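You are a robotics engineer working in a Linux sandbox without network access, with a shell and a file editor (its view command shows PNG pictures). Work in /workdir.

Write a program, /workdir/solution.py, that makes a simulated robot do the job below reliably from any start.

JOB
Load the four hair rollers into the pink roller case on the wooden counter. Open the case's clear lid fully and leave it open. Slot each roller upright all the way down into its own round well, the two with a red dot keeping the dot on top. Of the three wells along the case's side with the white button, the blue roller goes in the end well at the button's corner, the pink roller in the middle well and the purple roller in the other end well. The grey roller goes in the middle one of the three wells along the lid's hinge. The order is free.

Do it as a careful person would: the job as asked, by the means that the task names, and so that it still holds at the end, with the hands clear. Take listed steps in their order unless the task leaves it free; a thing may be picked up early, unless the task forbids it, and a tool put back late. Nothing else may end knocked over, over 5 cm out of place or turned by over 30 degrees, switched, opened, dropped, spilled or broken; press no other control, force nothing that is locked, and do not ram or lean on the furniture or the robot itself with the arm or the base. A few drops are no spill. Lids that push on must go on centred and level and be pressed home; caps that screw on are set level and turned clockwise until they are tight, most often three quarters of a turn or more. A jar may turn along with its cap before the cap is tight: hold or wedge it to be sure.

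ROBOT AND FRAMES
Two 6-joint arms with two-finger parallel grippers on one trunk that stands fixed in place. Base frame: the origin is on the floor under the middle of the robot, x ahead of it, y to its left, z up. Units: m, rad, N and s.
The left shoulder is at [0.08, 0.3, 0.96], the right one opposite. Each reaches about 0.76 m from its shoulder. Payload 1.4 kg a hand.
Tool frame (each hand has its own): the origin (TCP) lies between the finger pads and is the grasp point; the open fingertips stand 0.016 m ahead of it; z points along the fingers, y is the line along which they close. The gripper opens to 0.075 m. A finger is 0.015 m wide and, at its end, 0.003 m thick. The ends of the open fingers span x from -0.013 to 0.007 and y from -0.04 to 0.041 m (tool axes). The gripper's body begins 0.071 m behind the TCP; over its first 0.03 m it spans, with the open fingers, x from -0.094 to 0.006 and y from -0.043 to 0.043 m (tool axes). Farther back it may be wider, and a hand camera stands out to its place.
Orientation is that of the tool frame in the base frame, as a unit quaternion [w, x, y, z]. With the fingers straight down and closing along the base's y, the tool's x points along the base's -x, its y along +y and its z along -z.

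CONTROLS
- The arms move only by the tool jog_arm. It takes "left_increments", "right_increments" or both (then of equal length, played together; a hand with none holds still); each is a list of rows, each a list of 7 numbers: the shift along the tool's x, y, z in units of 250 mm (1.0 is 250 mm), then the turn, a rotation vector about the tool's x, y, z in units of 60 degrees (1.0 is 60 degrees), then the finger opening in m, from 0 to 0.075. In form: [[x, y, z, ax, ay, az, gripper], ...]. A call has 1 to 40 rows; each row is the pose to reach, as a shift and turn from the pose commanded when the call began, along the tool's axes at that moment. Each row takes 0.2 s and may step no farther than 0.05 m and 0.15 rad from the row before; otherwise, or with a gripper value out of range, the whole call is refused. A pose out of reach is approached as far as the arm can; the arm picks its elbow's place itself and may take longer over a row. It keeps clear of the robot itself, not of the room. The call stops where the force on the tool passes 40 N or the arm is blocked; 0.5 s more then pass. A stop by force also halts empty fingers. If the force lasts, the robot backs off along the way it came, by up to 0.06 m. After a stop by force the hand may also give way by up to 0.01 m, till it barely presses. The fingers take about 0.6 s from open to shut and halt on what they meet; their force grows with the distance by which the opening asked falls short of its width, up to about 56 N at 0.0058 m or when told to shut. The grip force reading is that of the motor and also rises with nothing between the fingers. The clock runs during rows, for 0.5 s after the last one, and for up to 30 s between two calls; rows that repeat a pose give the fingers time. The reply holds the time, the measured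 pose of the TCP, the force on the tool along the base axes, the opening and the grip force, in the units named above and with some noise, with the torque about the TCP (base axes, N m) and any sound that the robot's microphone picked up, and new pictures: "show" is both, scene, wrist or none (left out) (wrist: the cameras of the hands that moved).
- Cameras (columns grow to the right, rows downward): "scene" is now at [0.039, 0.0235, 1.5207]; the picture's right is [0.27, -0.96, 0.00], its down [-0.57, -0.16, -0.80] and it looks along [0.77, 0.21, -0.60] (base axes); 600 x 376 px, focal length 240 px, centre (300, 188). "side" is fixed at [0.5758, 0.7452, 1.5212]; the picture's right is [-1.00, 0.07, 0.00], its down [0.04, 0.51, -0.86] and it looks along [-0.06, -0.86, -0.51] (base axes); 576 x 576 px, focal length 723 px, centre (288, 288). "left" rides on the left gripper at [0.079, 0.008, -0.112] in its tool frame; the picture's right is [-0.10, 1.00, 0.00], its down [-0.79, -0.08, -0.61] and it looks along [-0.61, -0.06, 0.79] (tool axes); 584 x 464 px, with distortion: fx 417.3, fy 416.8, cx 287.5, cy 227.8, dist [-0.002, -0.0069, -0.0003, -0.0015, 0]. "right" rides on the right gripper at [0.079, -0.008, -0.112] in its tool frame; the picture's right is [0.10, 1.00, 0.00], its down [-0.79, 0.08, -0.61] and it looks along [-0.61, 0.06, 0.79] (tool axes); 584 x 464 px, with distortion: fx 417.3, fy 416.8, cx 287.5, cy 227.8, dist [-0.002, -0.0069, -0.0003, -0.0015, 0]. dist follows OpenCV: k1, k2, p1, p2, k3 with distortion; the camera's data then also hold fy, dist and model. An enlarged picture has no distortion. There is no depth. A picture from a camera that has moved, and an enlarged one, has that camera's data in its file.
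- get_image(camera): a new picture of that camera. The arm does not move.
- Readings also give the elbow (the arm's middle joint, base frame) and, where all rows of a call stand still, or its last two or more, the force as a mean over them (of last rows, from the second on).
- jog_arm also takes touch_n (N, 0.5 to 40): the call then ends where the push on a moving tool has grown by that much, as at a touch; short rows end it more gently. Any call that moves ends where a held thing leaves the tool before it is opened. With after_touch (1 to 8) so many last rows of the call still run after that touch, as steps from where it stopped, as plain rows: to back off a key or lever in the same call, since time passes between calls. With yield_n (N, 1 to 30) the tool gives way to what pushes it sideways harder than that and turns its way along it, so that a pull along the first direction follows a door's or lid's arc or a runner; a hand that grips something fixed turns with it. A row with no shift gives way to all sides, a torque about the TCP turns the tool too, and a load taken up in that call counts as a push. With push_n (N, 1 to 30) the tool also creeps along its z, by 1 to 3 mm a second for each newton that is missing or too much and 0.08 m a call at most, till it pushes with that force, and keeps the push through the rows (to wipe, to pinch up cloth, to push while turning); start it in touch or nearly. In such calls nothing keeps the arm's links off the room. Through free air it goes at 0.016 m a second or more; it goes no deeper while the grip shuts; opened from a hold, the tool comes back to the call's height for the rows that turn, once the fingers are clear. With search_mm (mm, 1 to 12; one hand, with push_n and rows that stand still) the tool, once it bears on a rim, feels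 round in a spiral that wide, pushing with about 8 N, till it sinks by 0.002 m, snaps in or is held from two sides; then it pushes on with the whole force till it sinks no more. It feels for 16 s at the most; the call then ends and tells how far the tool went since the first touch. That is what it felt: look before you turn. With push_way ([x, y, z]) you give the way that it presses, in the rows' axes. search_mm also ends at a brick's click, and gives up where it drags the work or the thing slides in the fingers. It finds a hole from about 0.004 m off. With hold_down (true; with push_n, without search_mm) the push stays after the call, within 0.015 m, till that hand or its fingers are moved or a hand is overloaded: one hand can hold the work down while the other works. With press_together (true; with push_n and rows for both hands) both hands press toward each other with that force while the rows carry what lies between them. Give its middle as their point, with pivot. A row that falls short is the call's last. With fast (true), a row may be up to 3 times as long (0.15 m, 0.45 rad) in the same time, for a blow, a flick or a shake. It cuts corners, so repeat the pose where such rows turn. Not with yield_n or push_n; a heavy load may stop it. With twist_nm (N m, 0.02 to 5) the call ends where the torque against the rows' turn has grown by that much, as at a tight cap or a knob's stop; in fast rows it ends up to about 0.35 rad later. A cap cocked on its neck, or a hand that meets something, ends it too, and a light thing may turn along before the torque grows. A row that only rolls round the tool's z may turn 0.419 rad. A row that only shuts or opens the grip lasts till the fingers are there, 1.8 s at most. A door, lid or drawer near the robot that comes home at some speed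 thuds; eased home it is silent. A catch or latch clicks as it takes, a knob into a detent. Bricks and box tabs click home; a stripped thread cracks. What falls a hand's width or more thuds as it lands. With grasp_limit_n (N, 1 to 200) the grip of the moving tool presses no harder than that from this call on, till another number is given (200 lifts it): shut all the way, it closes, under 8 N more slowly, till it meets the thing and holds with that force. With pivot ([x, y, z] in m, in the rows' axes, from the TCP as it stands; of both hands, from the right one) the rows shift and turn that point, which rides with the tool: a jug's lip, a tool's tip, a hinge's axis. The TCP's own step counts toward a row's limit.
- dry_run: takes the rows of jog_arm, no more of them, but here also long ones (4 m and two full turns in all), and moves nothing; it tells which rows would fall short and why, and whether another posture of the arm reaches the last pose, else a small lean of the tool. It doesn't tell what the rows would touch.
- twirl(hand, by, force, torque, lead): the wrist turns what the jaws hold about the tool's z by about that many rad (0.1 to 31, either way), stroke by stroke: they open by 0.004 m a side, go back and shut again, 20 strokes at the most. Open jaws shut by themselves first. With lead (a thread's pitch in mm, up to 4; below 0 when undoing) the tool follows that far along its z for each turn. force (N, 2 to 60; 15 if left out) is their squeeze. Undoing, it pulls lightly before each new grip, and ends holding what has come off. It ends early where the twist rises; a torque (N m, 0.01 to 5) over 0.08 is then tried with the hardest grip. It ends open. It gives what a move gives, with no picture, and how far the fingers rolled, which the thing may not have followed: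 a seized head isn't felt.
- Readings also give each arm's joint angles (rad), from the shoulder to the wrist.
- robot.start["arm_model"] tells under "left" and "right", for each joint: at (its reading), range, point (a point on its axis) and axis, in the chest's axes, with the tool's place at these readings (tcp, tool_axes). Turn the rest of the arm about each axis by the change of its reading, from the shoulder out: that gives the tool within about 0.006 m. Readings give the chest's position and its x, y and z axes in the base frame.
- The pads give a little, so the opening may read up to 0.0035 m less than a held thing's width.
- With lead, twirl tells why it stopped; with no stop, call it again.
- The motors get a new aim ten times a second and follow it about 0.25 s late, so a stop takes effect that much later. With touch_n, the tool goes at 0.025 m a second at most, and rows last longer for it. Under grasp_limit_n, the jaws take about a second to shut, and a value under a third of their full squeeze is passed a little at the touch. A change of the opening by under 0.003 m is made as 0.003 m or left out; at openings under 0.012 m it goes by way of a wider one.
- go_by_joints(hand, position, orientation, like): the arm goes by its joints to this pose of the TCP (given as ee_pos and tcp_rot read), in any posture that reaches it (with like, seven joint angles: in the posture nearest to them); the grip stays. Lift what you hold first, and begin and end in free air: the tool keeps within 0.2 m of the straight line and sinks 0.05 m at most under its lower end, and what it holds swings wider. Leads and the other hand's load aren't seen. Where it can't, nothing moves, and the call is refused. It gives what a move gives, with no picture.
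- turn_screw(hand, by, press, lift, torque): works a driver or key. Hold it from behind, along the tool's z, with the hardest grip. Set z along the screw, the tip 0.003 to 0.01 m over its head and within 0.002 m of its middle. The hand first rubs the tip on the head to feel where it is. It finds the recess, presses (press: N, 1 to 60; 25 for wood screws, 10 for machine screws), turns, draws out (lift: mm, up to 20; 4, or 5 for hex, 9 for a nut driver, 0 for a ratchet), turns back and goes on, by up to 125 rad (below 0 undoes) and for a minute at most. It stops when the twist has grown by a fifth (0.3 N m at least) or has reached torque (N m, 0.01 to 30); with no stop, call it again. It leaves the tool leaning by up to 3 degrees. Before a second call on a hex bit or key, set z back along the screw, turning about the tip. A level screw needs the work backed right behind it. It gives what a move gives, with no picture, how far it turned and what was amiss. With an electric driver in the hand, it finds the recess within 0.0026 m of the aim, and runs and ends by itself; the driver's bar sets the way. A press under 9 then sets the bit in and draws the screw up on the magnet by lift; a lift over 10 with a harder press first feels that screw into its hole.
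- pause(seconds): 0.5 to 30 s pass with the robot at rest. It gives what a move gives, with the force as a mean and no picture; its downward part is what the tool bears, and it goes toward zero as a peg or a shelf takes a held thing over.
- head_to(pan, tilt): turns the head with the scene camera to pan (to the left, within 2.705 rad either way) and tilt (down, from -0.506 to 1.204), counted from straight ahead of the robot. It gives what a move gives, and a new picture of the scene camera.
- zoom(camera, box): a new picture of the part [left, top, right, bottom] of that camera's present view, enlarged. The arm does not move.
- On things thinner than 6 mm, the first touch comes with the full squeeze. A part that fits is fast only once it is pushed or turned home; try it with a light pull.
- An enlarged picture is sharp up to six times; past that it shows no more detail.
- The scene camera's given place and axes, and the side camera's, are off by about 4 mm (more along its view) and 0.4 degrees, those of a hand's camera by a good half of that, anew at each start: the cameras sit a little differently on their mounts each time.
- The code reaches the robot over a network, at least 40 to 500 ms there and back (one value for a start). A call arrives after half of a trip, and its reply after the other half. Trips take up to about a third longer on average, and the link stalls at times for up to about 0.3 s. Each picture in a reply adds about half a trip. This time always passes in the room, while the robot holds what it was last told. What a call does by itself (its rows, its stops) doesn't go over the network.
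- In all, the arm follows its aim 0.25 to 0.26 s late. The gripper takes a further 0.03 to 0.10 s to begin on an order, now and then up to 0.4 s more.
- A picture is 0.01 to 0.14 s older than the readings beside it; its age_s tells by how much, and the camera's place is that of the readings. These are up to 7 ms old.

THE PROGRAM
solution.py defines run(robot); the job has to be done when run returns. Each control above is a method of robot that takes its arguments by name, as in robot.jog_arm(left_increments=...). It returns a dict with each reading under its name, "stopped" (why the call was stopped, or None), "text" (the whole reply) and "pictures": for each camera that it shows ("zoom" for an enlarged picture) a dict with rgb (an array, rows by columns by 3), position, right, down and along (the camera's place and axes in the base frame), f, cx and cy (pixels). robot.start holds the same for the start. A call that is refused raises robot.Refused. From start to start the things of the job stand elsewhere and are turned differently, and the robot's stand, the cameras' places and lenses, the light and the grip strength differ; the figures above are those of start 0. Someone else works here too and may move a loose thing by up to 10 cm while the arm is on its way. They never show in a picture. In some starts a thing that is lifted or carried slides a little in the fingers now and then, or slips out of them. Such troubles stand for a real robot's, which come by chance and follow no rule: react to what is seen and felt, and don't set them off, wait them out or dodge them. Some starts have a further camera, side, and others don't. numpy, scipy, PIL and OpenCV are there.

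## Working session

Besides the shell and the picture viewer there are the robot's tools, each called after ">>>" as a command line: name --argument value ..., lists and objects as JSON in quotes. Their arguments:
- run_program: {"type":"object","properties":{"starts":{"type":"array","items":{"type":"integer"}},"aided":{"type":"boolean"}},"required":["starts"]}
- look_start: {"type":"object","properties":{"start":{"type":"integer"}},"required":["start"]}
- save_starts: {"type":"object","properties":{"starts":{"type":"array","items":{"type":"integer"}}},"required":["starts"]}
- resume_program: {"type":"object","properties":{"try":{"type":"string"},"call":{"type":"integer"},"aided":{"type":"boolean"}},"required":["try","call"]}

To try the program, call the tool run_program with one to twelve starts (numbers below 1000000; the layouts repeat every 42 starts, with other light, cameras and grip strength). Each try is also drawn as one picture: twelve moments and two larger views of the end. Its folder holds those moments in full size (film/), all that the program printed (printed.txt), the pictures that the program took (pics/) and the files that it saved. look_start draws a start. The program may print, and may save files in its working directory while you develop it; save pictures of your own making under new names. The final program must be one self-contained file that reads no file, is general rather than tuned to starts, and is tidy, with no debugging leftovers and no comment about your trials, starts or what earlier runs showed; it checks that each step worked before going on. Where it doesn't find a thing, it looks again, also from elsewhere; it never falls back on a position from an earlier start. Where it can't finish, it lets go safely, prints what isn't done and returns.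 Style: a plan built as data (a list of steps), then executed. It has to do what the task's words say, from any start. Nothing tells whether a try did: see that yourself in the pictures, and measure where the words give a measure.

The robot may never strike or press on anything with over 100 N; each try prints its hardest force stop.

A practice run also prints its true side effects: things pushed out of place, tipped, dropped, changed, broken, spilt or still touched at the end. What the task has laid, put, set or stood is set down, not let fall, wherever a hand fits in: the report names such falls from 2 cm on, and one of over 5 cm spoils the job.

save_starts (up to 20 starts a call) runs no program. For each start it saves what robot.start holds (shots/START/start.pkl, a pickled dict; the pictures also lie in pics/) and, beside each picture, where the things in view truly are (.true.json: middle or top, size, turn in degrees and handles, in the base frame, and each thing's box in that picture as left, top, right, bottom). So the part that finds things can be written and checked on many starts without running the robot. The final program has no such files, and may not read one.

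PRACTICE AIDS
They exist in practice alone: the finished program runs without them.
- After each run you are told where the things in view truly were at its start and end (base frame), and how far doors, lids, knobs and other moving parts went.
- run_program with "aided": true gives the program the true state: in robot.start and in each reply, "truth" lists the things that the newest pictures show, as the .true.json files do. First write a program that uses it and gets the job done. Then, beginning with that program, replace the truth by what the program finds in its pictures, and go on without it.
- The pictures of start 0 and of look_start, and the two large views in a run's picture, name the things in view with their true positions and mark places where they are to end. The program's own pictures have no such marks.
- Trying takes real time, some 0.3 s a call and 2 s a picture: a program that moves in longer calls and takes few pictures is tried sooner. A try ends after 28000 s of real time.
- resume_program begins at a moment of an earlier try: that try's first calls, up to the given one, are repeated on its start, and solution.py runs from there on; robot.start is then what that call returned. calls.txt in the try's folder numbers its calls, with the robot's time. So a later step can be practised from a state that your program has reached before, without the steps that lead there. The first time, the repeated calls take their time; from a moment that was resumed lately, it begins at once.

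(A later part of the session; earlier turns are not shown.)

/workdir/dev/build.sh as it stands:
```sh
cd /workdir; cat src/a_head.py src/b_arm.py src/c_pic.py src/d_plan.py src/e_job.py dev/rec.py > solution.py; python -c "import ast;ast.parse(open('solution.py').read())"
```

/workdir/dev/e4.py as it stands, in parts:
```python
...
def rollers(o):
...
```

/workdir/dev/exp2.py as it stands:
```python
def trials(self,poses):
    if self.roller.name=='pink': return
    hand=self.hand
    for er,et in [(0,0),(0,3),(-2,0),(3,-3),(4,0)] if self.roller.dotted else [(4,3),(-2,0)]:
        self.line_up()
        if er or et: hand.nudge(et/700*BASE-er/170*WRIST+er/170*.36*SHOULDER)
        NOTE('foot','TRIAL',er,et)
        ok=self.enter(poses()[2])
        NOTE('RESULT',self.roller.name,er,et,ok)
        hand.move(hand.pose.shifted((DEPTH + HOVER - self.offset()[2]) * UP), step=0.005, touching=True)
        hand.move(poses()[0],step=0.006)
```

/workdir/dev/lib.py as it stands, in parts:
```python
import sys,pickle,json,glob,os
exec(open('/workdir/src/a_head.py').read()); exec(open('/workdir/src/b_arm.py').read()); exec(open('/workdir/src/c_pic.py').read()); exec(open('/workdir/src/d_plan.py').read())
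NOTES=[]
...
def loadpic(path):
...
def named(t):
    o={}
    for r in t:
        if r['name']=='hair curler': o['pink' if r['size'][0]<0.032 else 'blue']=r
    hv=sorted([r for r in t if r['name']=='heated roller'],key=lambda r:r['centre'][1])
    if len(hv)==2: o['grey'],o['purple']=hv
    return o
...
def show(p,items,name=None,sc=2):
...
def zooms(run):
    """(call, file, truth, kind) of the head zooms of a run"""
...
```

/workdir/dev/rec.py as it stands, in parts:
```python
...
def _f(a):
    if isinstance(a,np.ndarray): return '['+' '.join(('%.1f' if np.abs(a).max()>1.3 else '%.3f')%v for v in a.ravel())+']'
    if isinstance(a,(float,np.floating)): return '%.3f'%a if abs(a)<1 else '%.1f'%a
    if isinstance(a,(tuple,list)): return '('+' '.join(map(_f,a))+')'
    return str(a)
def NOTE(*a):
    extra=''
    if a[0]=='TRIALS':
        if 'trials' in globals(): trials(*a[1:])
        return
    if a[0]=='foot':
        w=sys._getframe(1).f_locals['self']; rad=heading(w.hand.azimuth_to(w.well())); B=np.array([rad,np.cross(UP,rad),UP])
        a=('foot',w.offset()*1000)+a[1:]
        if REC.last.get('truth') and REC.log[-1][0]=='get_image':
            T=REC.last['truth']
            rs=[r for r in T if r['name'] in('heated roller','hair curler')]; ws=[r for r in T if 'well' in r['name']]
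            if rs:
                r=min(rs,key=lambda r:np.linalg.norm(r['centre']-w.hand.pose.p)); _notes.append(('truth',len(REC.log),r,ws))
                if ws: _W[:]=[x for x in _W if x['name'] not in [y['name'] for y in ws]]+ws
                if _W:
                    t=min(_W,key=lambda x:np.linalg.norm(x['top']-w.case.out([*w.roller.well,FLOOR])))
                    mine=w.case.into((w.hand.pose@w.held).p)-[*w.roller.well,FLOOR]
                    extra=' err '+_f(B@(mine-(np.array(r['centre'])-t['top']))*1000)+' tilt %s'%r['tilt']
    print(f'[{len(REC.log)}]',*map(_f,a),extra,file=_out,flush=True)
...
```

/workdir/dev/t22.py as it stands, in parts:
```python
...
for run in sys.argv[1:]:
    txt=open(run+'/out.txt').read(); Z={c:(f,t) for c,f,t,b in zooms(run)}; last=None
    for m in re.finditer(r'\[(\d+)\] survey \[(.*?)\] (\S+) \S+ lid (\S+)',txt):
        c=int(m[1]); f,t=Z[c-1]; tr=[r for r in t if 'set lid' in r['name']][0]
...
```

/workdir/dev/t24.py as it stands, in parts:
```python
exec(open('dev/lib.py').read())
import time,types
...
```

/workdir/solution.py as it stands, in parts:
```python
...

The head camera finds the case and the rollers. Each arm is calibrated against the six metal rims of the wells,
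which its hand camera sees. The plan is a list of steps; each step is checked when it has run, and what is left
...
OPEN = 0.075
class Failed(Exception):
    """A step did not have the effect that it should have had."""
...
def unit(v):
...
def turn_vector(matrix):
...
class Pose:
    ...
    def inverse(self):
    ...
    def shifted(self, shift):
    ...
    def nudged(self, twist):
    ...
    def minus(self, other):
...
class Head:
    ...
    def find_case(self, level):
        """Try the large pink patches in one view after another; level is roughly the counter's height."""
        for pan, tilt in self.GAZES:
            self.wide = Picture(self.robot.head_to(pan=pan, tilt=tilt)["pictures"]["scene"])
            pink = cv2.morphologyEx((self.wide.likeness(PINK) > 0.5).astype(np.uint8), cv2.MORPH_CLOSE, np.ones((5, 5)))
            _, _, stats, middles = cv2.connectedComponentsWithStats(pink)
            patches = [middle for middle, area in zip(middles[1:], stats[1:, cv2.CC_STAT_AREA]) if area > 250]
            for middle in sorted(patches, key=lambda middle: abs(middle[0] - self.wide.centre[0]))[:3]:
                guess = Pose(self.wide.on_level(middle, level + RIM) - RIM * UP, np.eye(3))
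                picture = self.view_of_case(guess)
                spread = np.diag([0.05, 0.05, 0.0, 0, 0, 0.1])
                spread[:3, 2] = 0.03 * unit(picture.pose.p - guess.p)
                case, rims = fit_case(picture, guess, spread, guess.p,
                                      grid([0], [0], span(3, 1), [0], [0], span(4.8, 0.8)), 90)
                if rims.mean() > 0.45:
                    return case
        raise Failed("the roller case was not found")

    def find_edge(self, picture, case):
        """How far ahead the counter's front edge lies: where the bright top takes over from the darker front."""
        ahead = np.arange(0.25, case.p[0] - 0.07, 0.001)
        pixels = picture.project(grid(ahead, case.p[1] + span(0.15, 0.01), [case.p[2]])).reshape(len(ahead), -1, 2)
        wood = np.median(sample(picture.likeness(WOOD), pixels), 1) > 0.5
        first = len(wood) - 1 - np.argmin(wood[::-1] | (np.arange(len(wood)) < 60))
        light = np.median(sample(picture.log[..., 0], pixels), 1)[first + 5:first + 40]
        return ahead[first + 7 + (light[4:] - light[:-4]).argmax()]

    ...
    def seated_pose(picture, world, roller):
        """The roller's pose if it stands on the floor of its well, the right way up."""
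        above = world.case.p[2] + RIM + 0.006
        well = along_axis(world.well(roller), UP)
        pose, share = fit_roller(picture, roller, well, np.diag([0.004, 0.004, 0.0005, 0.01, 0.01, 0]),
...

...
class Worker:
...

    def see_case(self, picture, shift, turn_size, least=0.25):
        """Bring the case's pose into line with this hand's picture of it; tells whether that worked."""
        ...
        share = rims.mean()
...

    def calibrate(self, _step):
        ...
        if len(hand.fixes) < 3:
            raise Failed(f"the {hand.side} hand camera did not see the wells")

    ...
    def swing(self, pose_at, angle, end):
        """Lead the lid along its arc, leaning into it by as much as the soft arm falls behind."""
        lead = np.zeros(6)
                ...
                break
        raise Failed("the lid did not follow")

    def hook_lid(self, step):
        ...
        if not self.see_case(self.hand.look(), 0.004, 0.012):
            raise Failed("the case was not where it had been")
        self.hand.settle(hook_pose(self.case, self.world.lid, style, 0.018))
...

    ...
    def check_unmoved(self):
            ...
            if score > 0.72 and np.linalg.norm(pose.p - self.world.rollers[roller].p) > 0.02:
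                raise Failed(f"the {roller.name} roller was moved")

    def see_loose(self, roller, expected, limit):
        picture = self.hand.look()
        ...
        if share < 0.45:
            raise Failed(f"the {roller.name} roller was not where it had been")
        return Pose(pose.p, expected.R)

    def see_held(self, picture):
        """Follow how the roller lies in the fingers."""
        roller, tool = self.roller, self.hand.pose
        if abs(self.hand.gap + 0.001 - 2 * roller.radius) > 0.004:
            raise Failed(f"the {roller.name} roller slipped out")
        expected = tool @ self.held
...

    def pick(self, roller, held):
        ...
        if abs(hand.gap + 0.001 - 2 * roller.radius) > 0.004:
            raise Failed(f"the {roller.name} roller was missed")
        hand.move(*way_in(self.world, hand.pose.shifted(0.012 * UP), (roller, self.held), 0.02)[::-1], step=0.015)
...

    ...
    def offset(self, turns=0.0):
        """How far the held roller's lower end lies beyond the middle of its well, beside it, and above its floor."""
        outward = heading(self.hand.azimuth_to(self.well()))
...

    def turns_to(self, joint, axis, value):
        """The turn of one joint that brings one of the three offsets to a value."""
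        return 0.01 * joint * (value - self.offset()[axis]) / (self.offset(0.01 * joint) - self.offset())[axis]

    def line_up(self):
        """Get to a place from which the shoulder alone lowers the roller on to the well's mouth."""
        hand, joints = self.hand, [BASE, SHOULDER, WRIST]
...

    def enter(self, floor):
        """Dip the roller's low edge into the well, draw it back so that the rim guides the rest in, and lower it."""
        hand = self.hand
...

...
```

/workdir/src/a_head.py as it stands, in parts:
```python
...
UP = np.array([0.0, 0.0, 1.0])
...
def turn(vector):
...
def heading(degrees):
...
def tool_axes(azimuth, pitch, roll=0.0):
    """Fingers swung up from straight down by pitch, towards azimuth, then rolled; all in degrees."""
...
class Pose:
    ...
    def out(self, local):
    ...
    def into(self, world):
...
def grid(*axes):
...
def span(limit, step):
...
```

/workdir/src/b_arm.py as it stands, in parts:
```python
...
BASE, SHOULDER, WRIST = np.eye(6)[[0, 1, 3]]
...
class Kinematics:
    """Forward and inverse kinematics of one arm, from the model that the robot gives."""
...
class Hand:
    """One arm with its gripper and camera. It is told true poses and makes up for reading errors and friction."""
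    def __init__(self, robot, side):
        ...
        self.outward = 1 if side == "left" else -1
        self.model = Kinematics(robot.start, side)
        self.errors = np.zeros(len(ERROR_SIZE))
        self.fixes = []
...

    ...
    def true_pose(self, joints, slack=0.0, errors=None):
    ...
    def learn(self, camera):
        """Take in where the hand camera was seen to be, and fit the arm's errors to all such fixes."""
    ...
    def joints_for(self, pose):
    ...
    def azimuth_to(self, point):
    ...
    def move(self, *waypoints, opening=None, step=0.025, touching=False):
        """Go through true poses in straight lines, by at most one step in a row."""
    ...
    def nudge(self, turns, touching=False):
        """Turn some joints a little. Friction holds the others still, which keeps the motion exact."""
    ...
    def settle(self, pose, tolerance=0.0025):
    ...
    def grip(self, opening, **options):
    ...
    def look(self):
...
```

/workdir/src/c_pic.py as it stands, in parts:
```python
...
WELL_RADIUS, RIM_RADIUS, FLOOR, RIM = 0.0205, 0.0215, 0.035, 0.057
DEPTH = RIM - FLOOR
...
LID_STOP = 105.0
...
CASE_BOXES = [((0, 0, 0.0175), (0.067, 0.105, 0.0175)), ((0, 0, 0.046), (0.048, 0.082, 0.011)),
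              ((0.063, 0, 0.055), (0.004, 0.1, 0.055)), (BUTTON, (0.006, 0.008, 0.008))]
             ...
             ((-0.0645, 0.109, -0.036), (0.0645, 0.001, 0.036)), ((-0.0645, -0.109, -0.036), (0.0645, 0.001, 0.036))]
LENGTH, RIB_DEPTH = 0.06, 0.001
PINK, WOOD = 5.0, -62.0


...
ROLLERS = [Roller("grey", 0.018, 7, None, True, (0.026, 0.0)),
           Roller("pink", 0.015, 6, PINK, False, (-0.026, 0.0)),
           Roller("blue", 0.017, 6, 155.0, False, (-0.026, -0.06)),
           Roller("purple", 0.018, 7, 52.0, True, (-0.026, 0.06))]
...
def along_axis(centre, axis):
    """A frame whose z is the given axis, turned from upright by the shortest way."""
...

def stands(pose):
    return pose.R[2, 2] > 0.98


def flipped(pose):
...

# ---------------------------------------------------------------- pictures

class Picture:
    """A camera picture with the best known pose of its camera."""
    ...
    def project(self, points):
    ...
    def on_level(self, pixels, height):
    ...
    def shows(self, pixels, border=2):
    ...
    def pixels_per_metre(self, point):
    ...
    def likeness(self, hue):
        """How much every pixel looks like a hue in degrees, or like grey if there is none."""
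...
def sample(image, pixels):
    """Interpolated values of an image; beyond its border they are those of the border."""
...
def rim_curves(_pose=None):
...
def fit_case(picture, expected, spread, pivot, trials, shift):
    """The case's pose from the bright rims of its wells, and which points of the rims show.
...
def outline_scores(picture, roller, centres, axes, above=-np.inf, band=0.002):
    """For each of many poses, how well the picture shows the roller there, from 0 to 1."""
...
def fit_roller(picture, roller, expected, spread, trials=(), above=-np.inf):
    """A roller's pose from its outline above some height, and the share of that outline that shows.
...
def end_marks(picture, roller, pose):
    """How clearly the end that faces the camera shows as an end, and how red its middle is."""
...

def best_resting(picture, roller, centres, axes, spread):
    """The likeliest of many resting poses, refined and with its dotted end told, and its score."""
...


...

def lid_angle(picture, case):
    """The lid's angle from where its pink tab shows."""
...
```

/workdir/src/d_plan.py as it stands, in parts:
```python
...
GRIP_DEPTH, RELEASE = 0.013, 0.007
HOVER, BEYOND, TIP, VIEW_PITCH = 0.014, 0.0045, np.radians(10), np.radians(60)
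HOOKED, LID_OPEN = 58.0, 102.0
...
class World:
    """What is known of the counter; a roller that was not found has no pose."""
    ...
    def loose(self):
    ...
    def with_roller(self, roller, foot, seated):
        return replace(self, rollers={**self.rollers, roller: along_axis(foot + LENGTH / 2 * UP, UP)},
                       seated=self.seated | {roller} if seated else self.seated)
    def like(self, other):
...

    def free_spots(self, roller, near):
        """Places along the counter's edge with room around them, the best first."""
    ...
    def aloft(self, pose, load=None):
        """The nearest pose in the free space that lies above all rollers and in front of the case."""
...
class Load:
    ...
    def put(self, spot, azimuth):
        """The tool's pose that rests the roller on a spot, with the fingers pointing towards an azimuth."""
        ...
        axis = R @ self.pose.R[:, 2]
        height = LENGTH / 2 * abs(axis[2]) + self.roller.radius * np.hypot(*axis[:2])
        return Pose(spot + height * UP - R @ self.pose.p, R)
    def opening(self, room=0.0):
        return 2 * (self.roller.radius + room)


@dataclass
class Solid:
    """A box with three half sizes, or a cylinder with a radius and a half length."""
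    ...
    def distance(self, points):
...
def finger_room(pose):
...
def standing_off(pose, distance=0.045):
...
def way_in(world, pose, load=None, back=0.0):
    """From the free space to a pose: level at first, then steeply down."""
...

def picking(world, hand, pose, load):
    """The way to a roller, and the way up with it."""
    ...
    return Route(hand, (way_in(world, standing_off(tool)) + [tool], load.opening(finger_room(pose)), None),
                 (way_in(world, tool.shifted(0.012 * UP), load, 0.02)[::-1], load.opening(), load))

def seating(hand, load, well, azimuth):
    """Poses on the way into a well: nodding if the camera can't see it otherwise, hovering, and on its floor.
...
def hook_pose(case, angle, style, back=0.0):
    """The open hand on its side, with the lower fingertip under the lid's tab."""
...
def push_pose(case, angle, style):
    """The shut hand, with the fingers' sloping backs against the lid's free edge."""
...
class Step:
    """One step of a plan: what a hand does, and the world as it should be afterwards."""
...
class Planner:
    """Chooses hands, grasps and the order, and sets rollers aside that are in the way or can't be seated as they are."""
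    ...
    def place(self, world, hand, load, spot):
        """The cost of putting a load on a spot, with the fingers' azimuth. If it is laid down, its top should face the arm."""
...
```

```bash
cd /workdir && python - <<'E'
s=open('src/c_pic.py').read()
a=s.index("def best_resting"); b=s.index("def lid_angle")
s=s[:a]+'''def find_resting(picture, roller, centres, axes, spread, above=-np.inf):
    """The score and the pose of the likeliest pair of a centre and an axis, refined and with its dotted end told."""
    best, pixels = (0.0, None), picture.project(centres)
    if not picture.shows(pixels).any():
        return best
    blur = 0.005 * picture.pixels_per_metre(centres[picture.shows(pixels)].mean(0))
    coloured = sample(cv2.GaussianBlur(picture.likeness(roller.hue), (0, 0), blur), pixels) > 0.55
    centres = centres[coloured & picture.shows(pixels)]
    centres, axes = centres.repeat(len(axes), 0), np.tile(axes, (len(centres), 1))
    scores = outline_scores(picture, roller, centres, axes, above)
    for _ in range(3):
        if len(scores) and scores.max() > 0.25:
            first = scores.argmax()
            pose, share = fit_roller(picture, roller, along_axis(centres[first], axes[first]), np.diag(spread), (), above)
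            marks, red = end_marks(picture, roller, pose)
            if roller.dotted and (red > 0.45) != (pose.into(picture.pose.p)[2] > 0):
                pose = flipped(pose)
            score = 0.4 * share + 0.4 * outline_scores(picture, roller, [pose.p], [pose.R[:, 2]], above)[0] + 0.2 * marks
            best = max(best, (score, pose), key=itemgetter(0))
            scores[np.linalg.norm(centres - centres[first], axis=1) < 0.008] = 0
    return best


def find_standing(picture, roller, spots):
    return find_resting(picture, roller, spots + LENGTH / 2 * UP, [UP], [0.004, 0.004, 0.0005, 0.005, 0.005, 0])


def find_lying(picture, roller, spots):
    axes = [heading(angle) for angle in range(0, 180, 12)]
    return find_resting(picture, roller, spots[::2] + roller.radius * UP, axes, [0.004, 0.004, 0.0005, 0.005, 0.005, 0.15])


def find_askew(picture, roller, case):
    """A roller that leans in a well or lies on the rims."""
    axes = [tool_axes(azimuth, pitch)[:, 2] * -1 for pitch in range(0, 91, 15)
            for azimuth in np.linspace(0, 360, 1 + pitch // 4, endpoint=False)]
    centres = case.out(grid(span(0.06, 0.003), span(0.096, 0.003), [RIM + 0.014]))
    return find_resting(picture, roller, centres, axes, [0.004] * 3 + [0.15] * 3, case.p[2] + RIM + 0.004)


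'''+s[b:]
open('src/c_pic.py','w').write(s)
E
cat > dev/t25.py <<'E'
exec(open('dev/lib.py').read())
import re,time
def bare(case,ro):
    spots = grid(.48 + np.arange(0, 0.42, 0.002), case.p[1] + span(0.5, 0.002), [case.p[2]])
    return spots[Solid(case, np.array(CASE_BOXES[0][1])).distance(spots) > ro.radius - 0.003]
for arg in sys.argv[1:]:
    run,*cs=arg.split(':'); run='runs/'+run
    txt=open(run+'/out.txt').read(); Z={c:(f,t) for c,f,t,b in zooms(run)}
    for m in re.finditer(r'\[(\d+)\] survey \[(.*?)\] (\S+) \S+ lid (\S+)',txt):
        c=int(m[1])
        if m[1] not in cs: continue
        p=Picture(loadpic(Z[c-1][0])); o=Picture(loadpic(Z[c][0])); case=Pose(np.array(m[2].split(),float),turn([0,0,float(m[3])]))
        print(run,c,[(r['centre'],r['tilt']) for r in Z[c][1] if r['name'] in('heated roller','hair curler')])
        for ro in ROLLERS:
            s='   '+ro.name.ljust(7)
            for f in(lambda:find_standing(o,ro,bare(case,ro)),lambda:find_lying(o,ro,bare(case,ro)),lambda:find_askew(p,ro,case)):
                t0=time.time(); sc,q=f(); s+=' | %.2f %s %.0fs'%(sc,'' if q is None else '%.3f %.3f %.3f ax %.1f %.1f %.1f'%(*q.p,*q.R[:,2]),time.time()-t0)
            print(s,flush=True)
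E
python dev/t25.py 013_start0:167:253 > /tmp/a.txt & python dev/t25.py 014_start2:60:245; wait; cat /tmp/a.txt
```

```text
runs/014_start2 60 [([0.509, -0.004, 0.88], 0), ([0.573, 0.119, 0.88], 0), ([0.589, -0.193, 0.88], 0), ([0.651, -0.218, 0.88], 0)]
   grey    | 0.85 0.509 -0.003 0.875 ax 0.0 0.0 1.0 0s | 0.52 0.522 -0.003 0.863 ax 1.0 0.0 -0.0 1s | 0.00  0s
   pink    | 0.81 0.588 -0.193 0.875 ax 0.0 -0.0 1.0 0s | 0.74 0.603 -0.198 0.860 ax -0.9 0.3 -0.0 1s | 0.65 0.669 0.050 0.915 ax -0.7 0.1 0.7 2s
   blue    | 0.63 0.648 -0.218 0.875 ax -0.0 0.0 1.0 0s | 0.65 0.662 -0.223 0.862 ax -0.9 0.3 0.0 0s | 0.00  0s
   purple  | 0.99 0.574 0.119 0.875 ax -0.0 0.0 1.0 0s | 0.83 0.586 0.122 0.863 ax 1.0 0.2 -0.0 0s | 0.00  0s
runs/014_start2 245 [([0.509, -0.004, 0.88], 0), ([0.649, 0.062, 0.915], 0), ([0.589, -0.193, 0.88], 0), ([0.65, -0.062, 0.922], 75)]
   grey    | 0.89 0.509 -0.003 0.875 ax 0.0 0.0 1.0 0s | 0.53 0.522 -0.003 0.863 ax 1.0 0.0 -0.0 1s | 0.00  0s
   pink    | 0.68 0.588 -0.193 0.875 ax -0.0 -0.0 1.0 0s | 0.57 0.773 -0.060 0.860 ax 0.0 1.0 -0.0 1s | 0.56 0.685 0.011 0.918 ax -0.7 -0.2 0.7 2s
   blue    | 0.00  0s | 0.00  0s | 0.87 0.653 -0.062 0.915 ax -0.9 -0.3 0.3 0s
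   purple  | 0.00  0s | 0.00  0s | 0.95 0.646 0.061 0.913 ax -0.0 -0.0 1.0 0s
runs/013_start0 167 [([0.737, -0.011, 0.915], 0), ([0.592, 0.209, 0.868], 90), ([0.552, -0.036, 0.88], 0), ([0.536, -0.232, 0.88], 0)]
   grey    | 0.53 0.797 -0.008 0.878 ax -0.0 0.0 -1.0 0s | 0.62 0.805 -0.008 0.866 ax 1.0 0.0 0.0 1s | 0.96 0.735 -0.009 0.919 ax -0.1 0.0 1.0 0s
   pink    | 0.77 0.556 -0.035 0.878 ax 0.0 0.0 1.0 0s | 0.65 0.572 -0.036 0.863 ax 1.0 -0.1 -0.0 1s | 0.65 0.713 0.054 0.923 ax -0.6 -0.6 0.5 2s
   blue    | 0.92 0.542 -0.232 0.877 ax -0.0 0.0 1.0 0s | 0.75 0.554 -0.237 0.865 ax -0.9 0.4 0.0 0s | 0.00  0s
   purple  | 0.41 0.578 0.212 0.878 ax 0.0 -0.0 -1.0 0s | 0.95 0.596 0.210 0.866 ax 0.7 0.7 -0.0 0s | 0.00  0s
runs/013_start0 253 [([0.737, -0.011, 0.915], 0), ([0.592, 0.209, 0.868], 90), ([0.685, -0.01, 0.915], 0), ([0.684, -0.072, 0.915], 0)]
   grey    | 0.51 0.828 -0.463 0.878 ax -0.0 -0.0 -1.0 0s | 0.56 0.805 -0.008 0.866 ax -1.0 -0.0 -0.0 1s | 0.97 0.733 -0.010 0.920 ax -0.1 0.0 1.0 0s
   pink    | 0.46 0.826 0.083 0.878 ax 0.0 -0.0 1.0 0s | 0.56 0.795 0.039 0.863 ax -0.3 1.0 -0.0 1s | 0.87 0.683 -0.009 0.918 ax 0.1 -0.0 1.0 2s
   blue    | 0.00  0s | 0.00  0s | 0.98 0.682 -0.070 0.919 ax -0.0 0.0 1.0 0s
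   purple  | 0.40 0.578 0.212 0.878 ax 0.0 -0.0 -1.0 0s | 0.95 0.596 0.210 0.866 ax 0.7 0.7 -0.0 0s | 0.00  0s
```

```bash
cd /workdir && cat > src/e_job.py <<'E'


# ---------------------------------------------------------------- the head camera

class Head:
    """Surveys the counter with the head camera, and with the cameras of the parked hands where that isn't enough."""
    GAZES = [(0.0, 0.75), (0.45, 0.75), (-0.45, 0.75), (0.0, 0.5)]
    LIKELY, SURE = 0.55, 0.75

    def __init__(self, robot, hands):
        self.robot, self.hands, self.wide = robot, hands, None

    def close_up(self, points):
        pixels = self.wide.project(np.asarray(points))
        size = np.array([self.wide.width, self.wide.height])
        box = size * np.clip((np.ptp(pixels, axis=0) / size).max(), 1 / 6, 1)
        corner = np.clip((pixels.min(0) + pixels.max(0) - box) / 2, 0, size - box)
        return Picture(self.robot.zoom(camera="scene", box=[round(v) for v in (*corner, *(corner + box))])["pictures"]["zoom"])

    def view_of_case(self, case):
        return self.close_up(case.out([[-0.09, -0.12, 0], [-0.09, 0.12, 0], [0.07, 0, 0.275]]))

    def view_of_counter(self, case, aside=0.0):
        return self.close_up(case.p + grid([-0.3, 0.1], [aside - 0.36, aside + 0.33], [0, LENGTH]))

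    def find_case(self, level):
        """Try the large pink patches in one view after another; level is roughly the counter's height."""
        for pan, tilt in self.GAZES:
            self.wide = Picture(self.robot.head_to(pan=pan, tilt=tilt)["pictures"]["scene"])
            pink = cv2.morphologyEx((self.wide.likeness(PINK) > 0.5).astype(np.uint8), cv2.MORPH_CLOSE, np.ones((5, 5)))
            _, _, stats, middles = cv2.connectedComponentsWithStats(pink)
            patches = [middle for middle, area in zip(middles[1:], stats[1:, cv2.CC_STAT_AREA]) if area > 250]
            for middle in sorted(patches, key=lambda middle: abs(middle[0] - self.wide.centre[0]))[:3]:
                guess = Pose(self.wide.on_level(middle, level + RIM) - RIM * UP, np.eye(3))
                picture = self.view_of_case(guess)
                spread = np.diag([0.05, 0.05, 0.0, 0, 0, 0.1])
                spread[:3, 2] = 0.03 * unit(picture.pose.p - guess.p)
                case, rims = fit_case(picture, guess, spread, guess.p, grid([0], [0], span(3, 1), [0], [0], span(4.8, 0.8)), 90)
                if rims.mean() > 0.45:
                    return case
        raise Failed("the roller case was not found")

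    def follow_case(self, case, lift):
        """A close view of the case, its pose and the rims that show. Its height is left open by about lift."""
        for _ in range(2):
            picture = self.view_of_case(case)
            seen, rims = fit_case(picture, case, np.diag([0.01, 0.01, lift, 0, 0, 0.05]), case.p,
                                  grid([0], [0], [0], [0], [0], span(6, 1)), 150)
            if rims.mean() > 0.3 and np.linalg.norm(seen.p - case.p) < 0.03:
                return picture, seen, rims
            case = seen if rims.mean() > 0.3 else self.find_case(case.p[2])
        raise Failed("the wells of the roller case were not seen")

    @staticmethod
    def find_edge(picture, case):
        """How far ahead the counter's front edge lies: where the bright top takes over from the darker front."""
        ahead = np.arange(0.25, case.p[0] - 0.07, 0.001)
        pixels = picture.project(grid(ahead, case.p[1] + span(0.15, 0.01), [case.p[2]])).reshape(len(ahead), -1, 2)
        wood = np.median(sample(picture.likeness(WOOD), pixels), 1) > 0.5
        first = len(wood) - 1 - np.argmin(wood[::-1] | (np.arange(len(wood)) < 60))
        light = np.median(sample(picture.log[..., 0], pixels), 1)[first + 5:first + 40]
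        return ahead[first + 7 + (light[4:] - light[:-4]).argmax()]

    @staticmethod
    def hides_rims(picture, case, rims, roller, pose):
        """Whether the rims are missing from the picture where this roller would hide them."""
        points = case.out(rim_curves()[0])[:, None]
        sights = points + unit(picture.pose.p - points) * np.arange(0.002, 0.09, 0.002)[:, None]
        hidden = Solid(pose, np.array([roller.radius, LENGTH / 2])).distance(sights).min(1) < -0.003
        return hidden.sum() > 4 and rims[hidden].mean() < 0.6

    @staticmethod
    def seated_pose(picture, world, roller):
        """The roller's pose if it stands on the floor of its well, the right way up."""
        well = standing(world.well(roller))
        above = world.hidden_below(well) + 0.003
        pose, share = fit_roller(picture, roller, well, np.diag([0.004, 0.004, 0.0005, 0.01, 0.01, 0]),
                                 grid(span(2, 0.4), span(2, 0.4), [0], [0], [0], [0]), above)
        marks, red = end_marks(picture, roller, pose)
        score = outline_scores(picture, roller, [pose.p], [UP], above)[0]
        inside = np.linalg.norm(pose.p - well.p) < WELL_RADIUS - roller.radius + 0.003
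        NOTE("seated?", roller.name, share, score, marks, red, (pose.p - well.p) * 1000)
        return pose if inside and share > 0.45 and score > 0.3 and marks > 0.3 and (red > 0.45 or not roller.dotted) else None

    def on_counter(self, picture, world, roller):
        """Places on the counter where the roller may be, with their scores after a closer look."""
        spots = world.bare_spots(roller)
        finds = sorted((find(picture, roller, spots) for find in (find_standing, find_lying)), key=itemgetter(0), reverse=True)
        for score, pose in finds:
            if score > 0.4:
                close = picture if "dist" in picture.data else self.close_up([pose.p])
                near = spots[np.linalg.norm((spots - pose.p)[:, :2], axis=1) < 0.03]
                (upright, first), (fallen, second) = find_standing(close, roller, near), find_lying(close, roller, near)
                NOTE("close", roller.name, score, pose.p, "upright", upright, "fallen", fallen)
                yield (upright, first) if upright > fallen - 0.06 else (fallen, second)

    def sightings(self, world, roller, overview, case_view, rims):
        """Scores and poses for a loose roller: in the middle of the counter, on the case, then from elsewhere."""
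        yield from self.on_counter(overview, world, roller)
        score, pose = find_askew(case_view, roller, world.case)
        NOTE("askew", roller.name, score, pose and (pose.p, pose.R[:, 2]))
        if score > self.LIKELY and self.hides_rims(case_view, world.case, rims, roller, pose):
            yield score, pose
        for hand in self.hands:
            yield from self.on_counter(self.view_of_counter(world.case, 0.35 * hand.outward), world, roller)
            yield from self.on_counter(hand.look(), world, roller)

    def loose_pose(self, world, roller, last, overview, *case_data):
        if last is not None and stands(last):
            spots = world.bare_spots(roller)
            score, pose = find_standing(overview, roller, spots[np.linalg.norm((spots - last.p)[:, :2], axis=1) < 0.008])
            if score > self.LIKELY and stands(pose) and np.linalg.norm(pose.p - last.p) < 0.004:
                return pose
        best = (self.LIKELY, None)
        for sighting in self.sightings(world, roller, overview, *case_data):
            best = max(best, sighting, key=itemgetter(0))
            if best[0] > self.SURE:
                break
        NOTE("found", roller.name, best[0], best[1] and (best[1].p, best[1].R[:, 2]))
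        return best[1]

    def survey(self, before=None):
        if before:
            picture, case, rims = self.follow_case(before.case, 0.0002)
        else:
            picture, case, rims = self.follow_case(self.find_case(COUNTER_HEIGHT), 0.01)
        overview = self.view_of_counter(case)
        world = World(case, before.edge if before else self.find_edge(overview, case), lid_angle(picture, case), {}, frozenset())
        NOTE("survey", case.p, turn_vector(case.R)[2], rims.mean(), "lid", world.lid, "edge", world.edge)
        for roller in ROLLERS:
            filled = self.hides_rims(picture, case, rims, roller, standing(world.well(roller)))
            pose = self.seated_pose(picture, world, roller) if filled else None
            if pose:
                world.seated |= {roller}
            pose = pose or self.loose_pose(world, roller, before and before.rollers.get(roller), overview, picture, rims)
            if pose:
                world.rollers[roller] = pose
        return world

    def check_unmoved(self, world):
        """Before a hand goes down: whatever the head camera can still see has to be where it was."""
        picture = self.view_of_counter(world.case)
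        near, far = (fit_case(picture, world.case, np.diag([0.03, 0.03, 0.0002, 0, 0, 0.05]), world.case.p, [np.zeros(6)], shift)
                     for shift in (4, 100))
        NOTE("unmoved", near[1].mean(), far[1].mean(), (far[0].p - world.case.p) * 1000)
        if far[1].mean() > near[1].mean() + 0.2:
            raise Failed("the case was moved")
        for roller in world.loose():
            score, pose = find_standing(picture, roller, world.bare_spots(roller))
            if score > 0.72 and np.linalg.norm(pose.p - world.rollers[roller].p) > 0.02 and stands(world.rollers[roller]):
                raise Failed(f"the {roller.name} roller was moved")


# ---------------------------------------------------------------- doing the steps

class Worker:
    """Carries out one step of a plan."""
    GRIP_FORCE = 40

    def __init__(self, hand, head, world):
        self.hand, self.head, self.world = hand, head, world
        self.case, self.load = world.case, None

    def travel(self, pose, opening=None):
        """Through the free space to a pose in it."""
        start, end = self.hand.joints, self.hand.joints_for(pose)[0]
        stops = np.linspace(start, end, 2 + int(np.abs(end - start).max() / 0.5))[1:-1]
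        self.hand.move(*[self.world.aloft(self.hand.true_pose(joints), self.load) for joints in stops], pose, opening=opening)

    def approach(self, pose, opening):
        first, *rest = way_in(self.world, pose)
        self.travel(first, opening)
        self.head.check_unmoved(self.world)
        self.hand.move(*rest, step=0.015)

    def see_case(self, picture, shift, turn_size, least):
        """Bring the case's pose into line with this hand's picture of it; tells whether enough of its rims showed."""
        reach = round(3 * shift * picture.pixels_per_metre(self.case.p))
        case, rims = fit_case(picture, self.case, np.diag([shift] * 3 + [turn_size] * 3), self.hand.pose.p, [np.zeros(6)], reach)
        NOTE("see_case", rims.mean(), (case.p - self.world.case.p) * 1000, np.degrees(turn_vector(case.R @ self.world.case.R.T)))
        if rims.mean() > least:
            self.case = case
        return rims.mean() > least

    def calibrate(self):
        hand, case, side = self.hand, self.world.case, self.hand.outward
        for offset, azimuth, pitch, roll in [((-0.19, 0.12, 0.18), -22, 38, 0), ((-0.21, -0.02, 0.15), 5, 45, 0),
                                             ((-0.13, 0.03, 0.15), -25, 50, 25), ((-0.11, 0.04, 0.135), -23, 58, 0)]:
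            hand.move(Pose(case.p + np.multiply(offset, [1, side, 1]), tool_axes(side * azimuth, pitch, side * roll)))
            picture = hand.look()
            spread = np.diag([0.01] * 3 + [0.05] * 3) * (0.5 if hand.fixes else 1)
            spread[:3, :3], spread[3:, 3:] = spread[0, 0] * picture.pose.R, spread[3, 3] * picture.pose.R
            trials = grid([0], [0], span(1.2, 0.6), [0], [0], span(2, 0.5))
            seen, rims = fit_case(picture, case, spread, picture.pose.p, trials, 25 if hand.fixes else 80)
            NOTE("fix", rims.mean(), (seen.p - case.p) * 1000)
            if rims.mean() > 0.4:
                hand.learn(case @ seen.inverse() @ picture.pose)
        NOTE("errors", hand.errors * 1000)
        if len(hand.fixes) < 3:
            raise Failed(f"the {hand.side} hand camera did not see the wells")

    # -- the lid

    def swing(self, pose_at, angle, end):
        """Lead the lid along its arc, leaning into it by as much as the soft arm falls behind."""
        lead = np.zeros(6)
        for _ in range(25):
            goal = min(angle + (6 if angle < 15 else 12), end)
            self.hand.move(*[pose_at(a).nudged(lead) for a in np.linspace(angle, goal, 4)[1:]], step=0.006, touching=True)
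            lead += 0.7 * pose_at(goal).minus(self.hand.pose)
            angle = min(np.arange(-15, end + 10, 0.5), key=lambda a: np.linalg.norm(pose_at(a).p - self.hand.pose.p))
            NOTE("swing", goal, angle, lead * 1000)
            if angle > end - 1.2:
                return
            if np.linalg.norm(lead[:3]) > 0.09:
                break
        raise Failed("the lid did not follow")

    def hook_lid(self, style):
        self.approach(hook_pose(self.case, self.world.lid, style, 0.028), OPEN)
        if not self.see_case(self.hand.look(), 0.004, 0.012, 0.25):
            raise Failed("the case was not where it had been")
        self.hand.settle(hook_pose(self.case, self.world.lid, style, 0.018))
        self.hand.move(hook_pose(self.case, self.world.lid, style), step=0.005)
        self.swing(lambda angle: hook_pose(self.case, angle, style), self.world.lid, 76)

    def push_lid(self, style):
        first = push_pose(self.case, self.world.lid - 10, style)
        self.hand.move(first.shifted(-0.09 * self.case.R[:, 0]), opening=0.0)
        self.head.check_unmoved(self.world)
        self.hand.move(first, step=0.015)
        self.swing(lambda angle: push_pose(self.case, angle, style), self.world.lid - 10, LID_STOP + 1.5)

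    # -- taking a roller and putting it down

    def see_loose(self, roller, expected, limit):
        picture = self.hand.look()
        spread = np.diag([0.005] * 3 + [0.02 if stands(expected) else 0.08] * 3)
        spread[:3, :3] = 0.005 * picture.pose.R
        steps = span(limit / 0.005, 0.4)
        pose, share = fit_roller(picture, roller, expected, spread, grid(steps, steps, steps[::2], [0], [0], [0]),
                                 self.world.hidden_below(expected))
        NOTE("see_loose", roller.name, share, (pose.p - expected.p) * 1000, np.degrees(turn_vector(pose.R @ expected.R.T)))
        if share < 0.45:
            raise Failed(f"the {roller.name} roller was not where it had been")
        return Pose(pose.p, expected.R) if stands(expected) else pose

    def see_load(self, picture):
        """Follow how the roller lies in the fingers."""
        roller, tool = self.load.roller, self.hand.pose
        if not self.load.fills(self.hand.gap):
            raise Failed(f"the {roller.name} roller slipped")
        expected = tool @ self.load.pose
        above = self.world.hidden_below(expected)
        spread = np.zeros((6, 6))
        spread[:3, :3], spread[3:, 3:] = tool.R * [0.004, 0.002, 0.004], tool.R * [0.015, 0.1, 0.015]
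        pose, share = fit_roller(picture, roller, expected, spread, (), above)
        if share < 0.7:
            trials = grid(span(5, 0.5), [0], span(4, 0.5), [0], span(3.6, 0.6), [0])
            pose, share = fit_roller(picture, roller, expected, spread, trials, above)
        NOTE("see_held", share, tool.into(pose.p) * 1000, np.degrees(np.arctan2(*-(tool.R.T @ pose.R)[::2, 2])))
        if share > 0.4:
            self.load = replace(self.load, pose=tool.inverse() @ pose)

    def pick(self, pose, load):
        hand, roller, tool = self.hand, load.roller, load.pose.inverse()
        self.approach(standing_off(pose @ tool), load.opening(finger_room(pose)))
        pose = self.see_loose(roller, pose, 0.016)
        hand.settle(standing_off(pose @ tool, 0.035), 0.005 if stands(pose) else 0.003)
        for _ in range(3):
            hand.move(pose @ tool, step=0.008)
            hand.settle(pose @ tool)
            pose = self.see_loose(roller, pose, 0.008)
            if np.linalg.norm(hand.pose.into(pose.p) - load.pose.p) < 0.0035:
                break
        load = replace(load, pose=Pose(hand.pose.into(pose.p) * [1, 0, 1], load.pose.R))
        hand.grip(0.0, grasp_limit_n=self.GRIP_FORCE)
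        NOTE("gap", hand.gap * 1000)
        self.load = load
        if not load.fills(hand.gap):
            self.release()
            raise Failed(f"the {roller.name} roller was missed")
        hand.move(*way_up(self.world, hand.pose, load), step=0.015)
        self.see_load(hand.look())

    def best_azimuth(self, spot):
        return Planner([self.hand]).place(self.world, self.hand, self.load, spot)

    def release(self):
        self.hand.grip(self.load.opening(RELEASE))
        self.load = None
        self.hand.move(standing_off(self.hand.pose, 0.035), step=0.008)

    def set_down(self, spots):
        """Put the roller on the first spot that can be reached: as planned, or else the way it hangs in the fingers."""
        hand = self.hand
        for up, spot in itertools.product([self.load.up, hand.pose.R[2]], spots):
            self.load = replace(self.load, up=up)
            cost, azimuth = self.best_azimuth(spot)
            if np.isfinite(cost):
                first, *rest = way_in(self.world, self.load.put(spot + HOVER * UP, azimuth), self.load, 0.03)
                self.travel(first)
                hand.move(*rest, step=0.015)
                self.see_load(hand.look())
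                hand.move(self.load.put(spot + 0.006 * UP, azimuth), self.load.put(spot - 0.006 * UP, azimuth), step=0.004, touching=True)
                return self.release()
        raise Failed(f"there is no place to set the {self.load.roller.name} roller down")

    def set_aside(self, pose, load, spot):
        self.pick(pose, load)
        self.set_down([spot] + self.world.free_spots(load.roller, spot))

    # -- seating a roller

    def well(self):
        return self.case.out([*self.load.roller.well, FLOOR])

    def offset(self, turns=0.0):
        """How far the held roller's lower end lies beyond the middle of its well, beside it, and above its floor."""
        outward = heading(self.hand.azimuth_to(self.well()))
        foot = (self.hand.true_pose(self.hand.joints + turns, self.hand.slack) @ self.load.pose).out(-LENGTH / 2 * UP)
        return np.array([outward, np.cross(UP, outward), UP]) @ (foot - self.well())

    def tip(self):
        """How far the held roller leans towards the arm."""
        return -np.arcsin((self.hand.pose @ self.load.pose).R[:, 2] @ heading(self.hand.azimuth_to(self.well())))

    def turns_to(self, joint, axis, value):
        """The turn of one joint that brings one of the three offsets to a value."""
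        return 0.01 * joint * (value - self.offset()[axis]) / (self.offset(0.01 * joint) - self.offset())[axis]

    def line_up(self):
        """Get to a place from which the shoulder alone lowers the roller on to the well's mouth."""
        hand, joints = self.hand, [BASE, SHOULDER, WRIST]
        for _ in range(6):
            picture = hand.look()
            if np.arccos(-hand.pose.R[2, 2]) < VIEW_PITCH + 0.14:
                self.see_case(picture, 0.003, 0.008, 0.15)
            self.see_load(picture)
            base, shoulder, wrist = least_squares(lambda x: 1000 * (self.offset(x @ joints) - [BEYOND, 0, DEPTH]), np.zeros(3)).x
            NOTE("foot", "base", base * 700, "wrist", wrist * 170)
            turns = base * BASE * (abs(base) > 0.002) + wrist * WRIST * (abs(wrist) > 0.014)
            if not turns.any():
                return abs(self.tip() - TIP) < 0.8 * TIP
            if not HOVER / 2 < self.offset(turns)[2] - DEPTH < 2 * HOVER:
                turns += shoulder * SHOULDER + self.turns_to(SHOULDER, 2, self.offset()[2] + HOVER)
            hand.nudge(turns)
        return False

    def enter(self, floor):
        """Dip the roller's low edge into the well, draw it back so that the rim guides the rest in, and lower it."""
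        hand = self.hand
        for _ in range(3):
            if self.offset()[2] > DEPTH + 0.003:
                hand.nudge(self.turns_to(SHOULDER, 2, DEPTH - 0.002), touching=True)
                NOTE("foot", "dip")
        for _ in range(3):
            if self.offset()[0] > 0.001 and self.offset()[2] > DEPTH - 0.005:
                hand.nudge(self.turns_to(WRIST, 0, -0.001), touching=True)
                NOTE("foot", "draw")
        hand.move(floor, step=0.004, touching=True)
        NOTE("foot", "floor")
        for _ in range(2):
            if 0.004 < self.offset()[2] < DEPTH - 0.003:
                hand.nudge(self.turns_to(SHOULDER, 2, -0.001), touching=True)
                NOTE("foot", "sink")
        self.see_load(hand.look())
        NOTE("foot", "entered", np.degrees(self.tip()))
        return self.offset()[2] < 0.008 and abs(self.tip()) < 1.7 * TIP

    def seat(self, pose, load, well):
        hand = self.hand
        self.pick(pose, load)
        for attempt in range(5):
            cost, azimuth = self.best_azimuth(well)
            NOTE("azimuth", cost, azimuth)
            if not np.isfinite(cost):
                raise Failed(f"the {load.roller.name} roller can't reach its well as it lies in the fingers")

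            def poses():
                return seating(hand, self.load, self.well(), azimuth)

            if attempt == 0:
                self.travel(way_in(self.world, poses()[0], self.load)[0])
                picture = hand.look()
                if not self.see_case(picture, 0.004, 0.012, 0.18):
                    raise Failed("the case was not where it had been")
                self.see_load(picture)
                NOTE("foot")
                hand.move(*way_in(self.world, poses()[0], self.load)[1:], step=0.012)
                NOTE("TRIALS", self, poses)
            else:
                hand.move(poses()[0], step=0.006)
            if self.line_up():
                if self.enter(poses()[2]):
                    return self.release()
                hand.move(hand.pose.shifted((DEPTH + HOVER - self.offset()[2]) * UP), step=0.005, touching=True)
        raise Failed(f"the {load.roller.name} roller did not go into its well")

    def withdraw(self):
        """Put down what the hand still holds, and take the hand out of the way."""
        hand = self.hand
        if self.load and hand.gap > self.load.roller.radius:
            hand.move(*way_up(self.world, hand.pose, self.load), step=0.01)
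            self.set_down(self.world.free_spots(self.load.roller, hand.pose.p))
        self.load = None
        hand.move(*way_in(self.world, standing_off(hand.pose, 0.01))[::-1], step=0.015)
        self.travel(hand.parking, OPEN)


# ---------------------------------------------------------------- the job

def attempt(robot, action, *details):
    """Run one action; tells whether it went well, and prints why not."""
    try:
        action(*details)
        return True
    except (Failed, robot.Refused) as trouble:
        print(trouble)
        NOTE("FAILED", trouble)
        return False


def work(robot, hands, head, worlds):
    """Plan and carry out steps until none is left. Each survey is added to worlds."""
    for _ in range(16):
        world = worlds[-1]
        plan = [Step("calibrate", hand, (), world) for hand in hands if len(hand.fixes) < 3] or Planner(hands).plan(world)
        NOTE("PLAN", plan)
        if not plan:
            return
        for step in plan:
            worker = Worker(step.hand, head, worlds[-1])
            NOTE("STEP", [step])
            attempt(robot, getattr(worker, step.action), *step.details)
            if not any(attempt(robot, worker.withdraw) for _ in range(3)):
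                raise Failed(f"the {step.hand.side} hand could not get clear")
            worlds.append(head.survey(worlds[-1]))
            if not worlds[-1].like(step.outcome):
                break


def run(robot):
    hands = [Hand(robot, side) for side in ("left", "right")]
    head, worlds = Head(robot, hands), []
    for hand in hands:
        attempt(robot, hand.move, hand.parking)
    if attempt(robot, lambda: worlds.append(head.survey())):
        attempt(robot, work, robot, hands, head, worlds)
    undone = [f"the {roller.name} roller is not in its well" for roller in ROLLERS if not worlds or roller not in worlds[-1].seated]
    if not worlds or worlds[-1].lid < LID_OPEN:
        undone.append("the lid is not fully open")
    print("Not done: " + "; ".join(undone) if undone else "Done: the lid is open and all four rollers are in their wells")
E
python - <<'E'
s=open('src/d_plan.py').read()
s=s.replace("roller: along_axis(foot + LENGTH / 2 * UP, UP)}","roller: standing(foot)}")
s=s.replace('''    def free_spots(self''','''    def hidden_below(self, pose):
        """The height under which a well may hide a roller that is in or above the case."""
        return self.case.p[2] + RIM + 0.003 if pose.p[2] > self.case.p[2] + RIM - 0.005 else -np.inf

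    def bare_spots(self, roller):
        spots = grid(self.edge + np.arange(0, 0.42, 0.002), self.case.p[1] + span(0.6, 0.002), [self.case.p[2]])
        return spots[Solid(self.case, np.array(CASE_BOXES[0][1])).distance(spots) > roller.radius - 0.003]

    def free_spots(self''')
s=s.replace('''        return 2 * (self.roller.radius + room)
''','''        return 2 * (self.roller.radius + room)

    def fills(self, gap):
        return -0.0065 < gap - self.opening() < 0.003
''')
s=s.replace('''def picking(world''','''def way_up(world, tool, load):
    """With a load from the counter or out of a well into the free space."""
    on_case = np.isfinite(world.hidden_below(tool @ load.pose))
    return way_in(world, tool.shifted((0.012 + DEPTH * on_case) * UP), load, 0.02)[::-1]


def picking(world''')
s=s.replace("(way_in(world, tool.shifted(0.012 * UP), load, 0.02)[::-1], load.opening(), load))","(way_up(world, tool, load), load.opening(), load))")
open('src/d_plan.py','w').write(s)
s=open('src/c_pic.py').read()
s=s.replace('''def stands(pose):''','''def standing(foot):
    return along_axis(foot + LENGTH / 2 * UP, UP)


def stands(pose):''')
s=s.replace("LENGTH, RIB_DEPTH = 0.06, 0.001\n","LENGTH, RIB_DEPTH = 0.06, 0.001\nCOUNTER_HEIGHT = 0.85\n")
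open('src/c_pic.py','w').write(s)
s=open('src/b_arm.py').read()
s=s.replace('''        self.model = Kinematics(robot.start, side)
''','''        self.parking = Pose(np.array([0.34, 0.38 * self.outward, 0.99]), tool_axes(15 * self.outward, 18))
        self.model = Kinematics(robot.start, side)
''')
open('src/b_arm.py','w').write(s)
s=open('dev/rec.py').read()
s=s.replace("w.roller.well","w.load.roller.well").replace("w.held","w.load.pose")
s=s.replace("    if isinstance(a,(tuple,list))","""    if isinstance(a,Step):
        l=[d for d in a.details if isinstance(d,Load)]
        return a.action+':'+a.hand.side[0]+(':%s%d'%(l[0].roller.name,np.degrees(np.arctan2(-l[0].pose.R[0,2],-l[0].pose.R[2,2])).round())+('' if l[0].up is None else 'lay') if l else '')
    if isinstance(a,(tuple,list))""")
open('dev/rec.py','w').write(s)
s=open('dev/exp2.py').read()
s=s.replace("self.roller.","self.load.roller.")
open('dev/exp2.py','w').write(s)
E
python -c "
import json;d=json.load(open('/workdir/runs/015_start3/pics/005_zoom.json'));print(d.keys())
import pickle;s,l,n=pickle.load(open('/workdir/runs/015_start3/log.pkl','rb'));print([ (n,{c:list(p) for c,p in o['pictures'].items()}) for n,k,o in l[2:8] if o.get('pictures')][1::2])"; sh dev/build.sh; cat dev/exp2.py >> solution.py; python -m pyflakes solution.py 2>/dev/null | head
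```

```text
dict_keys(['position', 'right', 'down', 'along', 'f', 'cx', 'cy', 'age_s'])
[('zoom', {'zoom': ['position', 'right', 'down', 'along', 'f', 'cx', 'cy', 'age_s']}), ('zoom', {'zoom': ['position', 'right', 'down', 'along', 'f', 'cx', 'cy', 'age_s']})]
```

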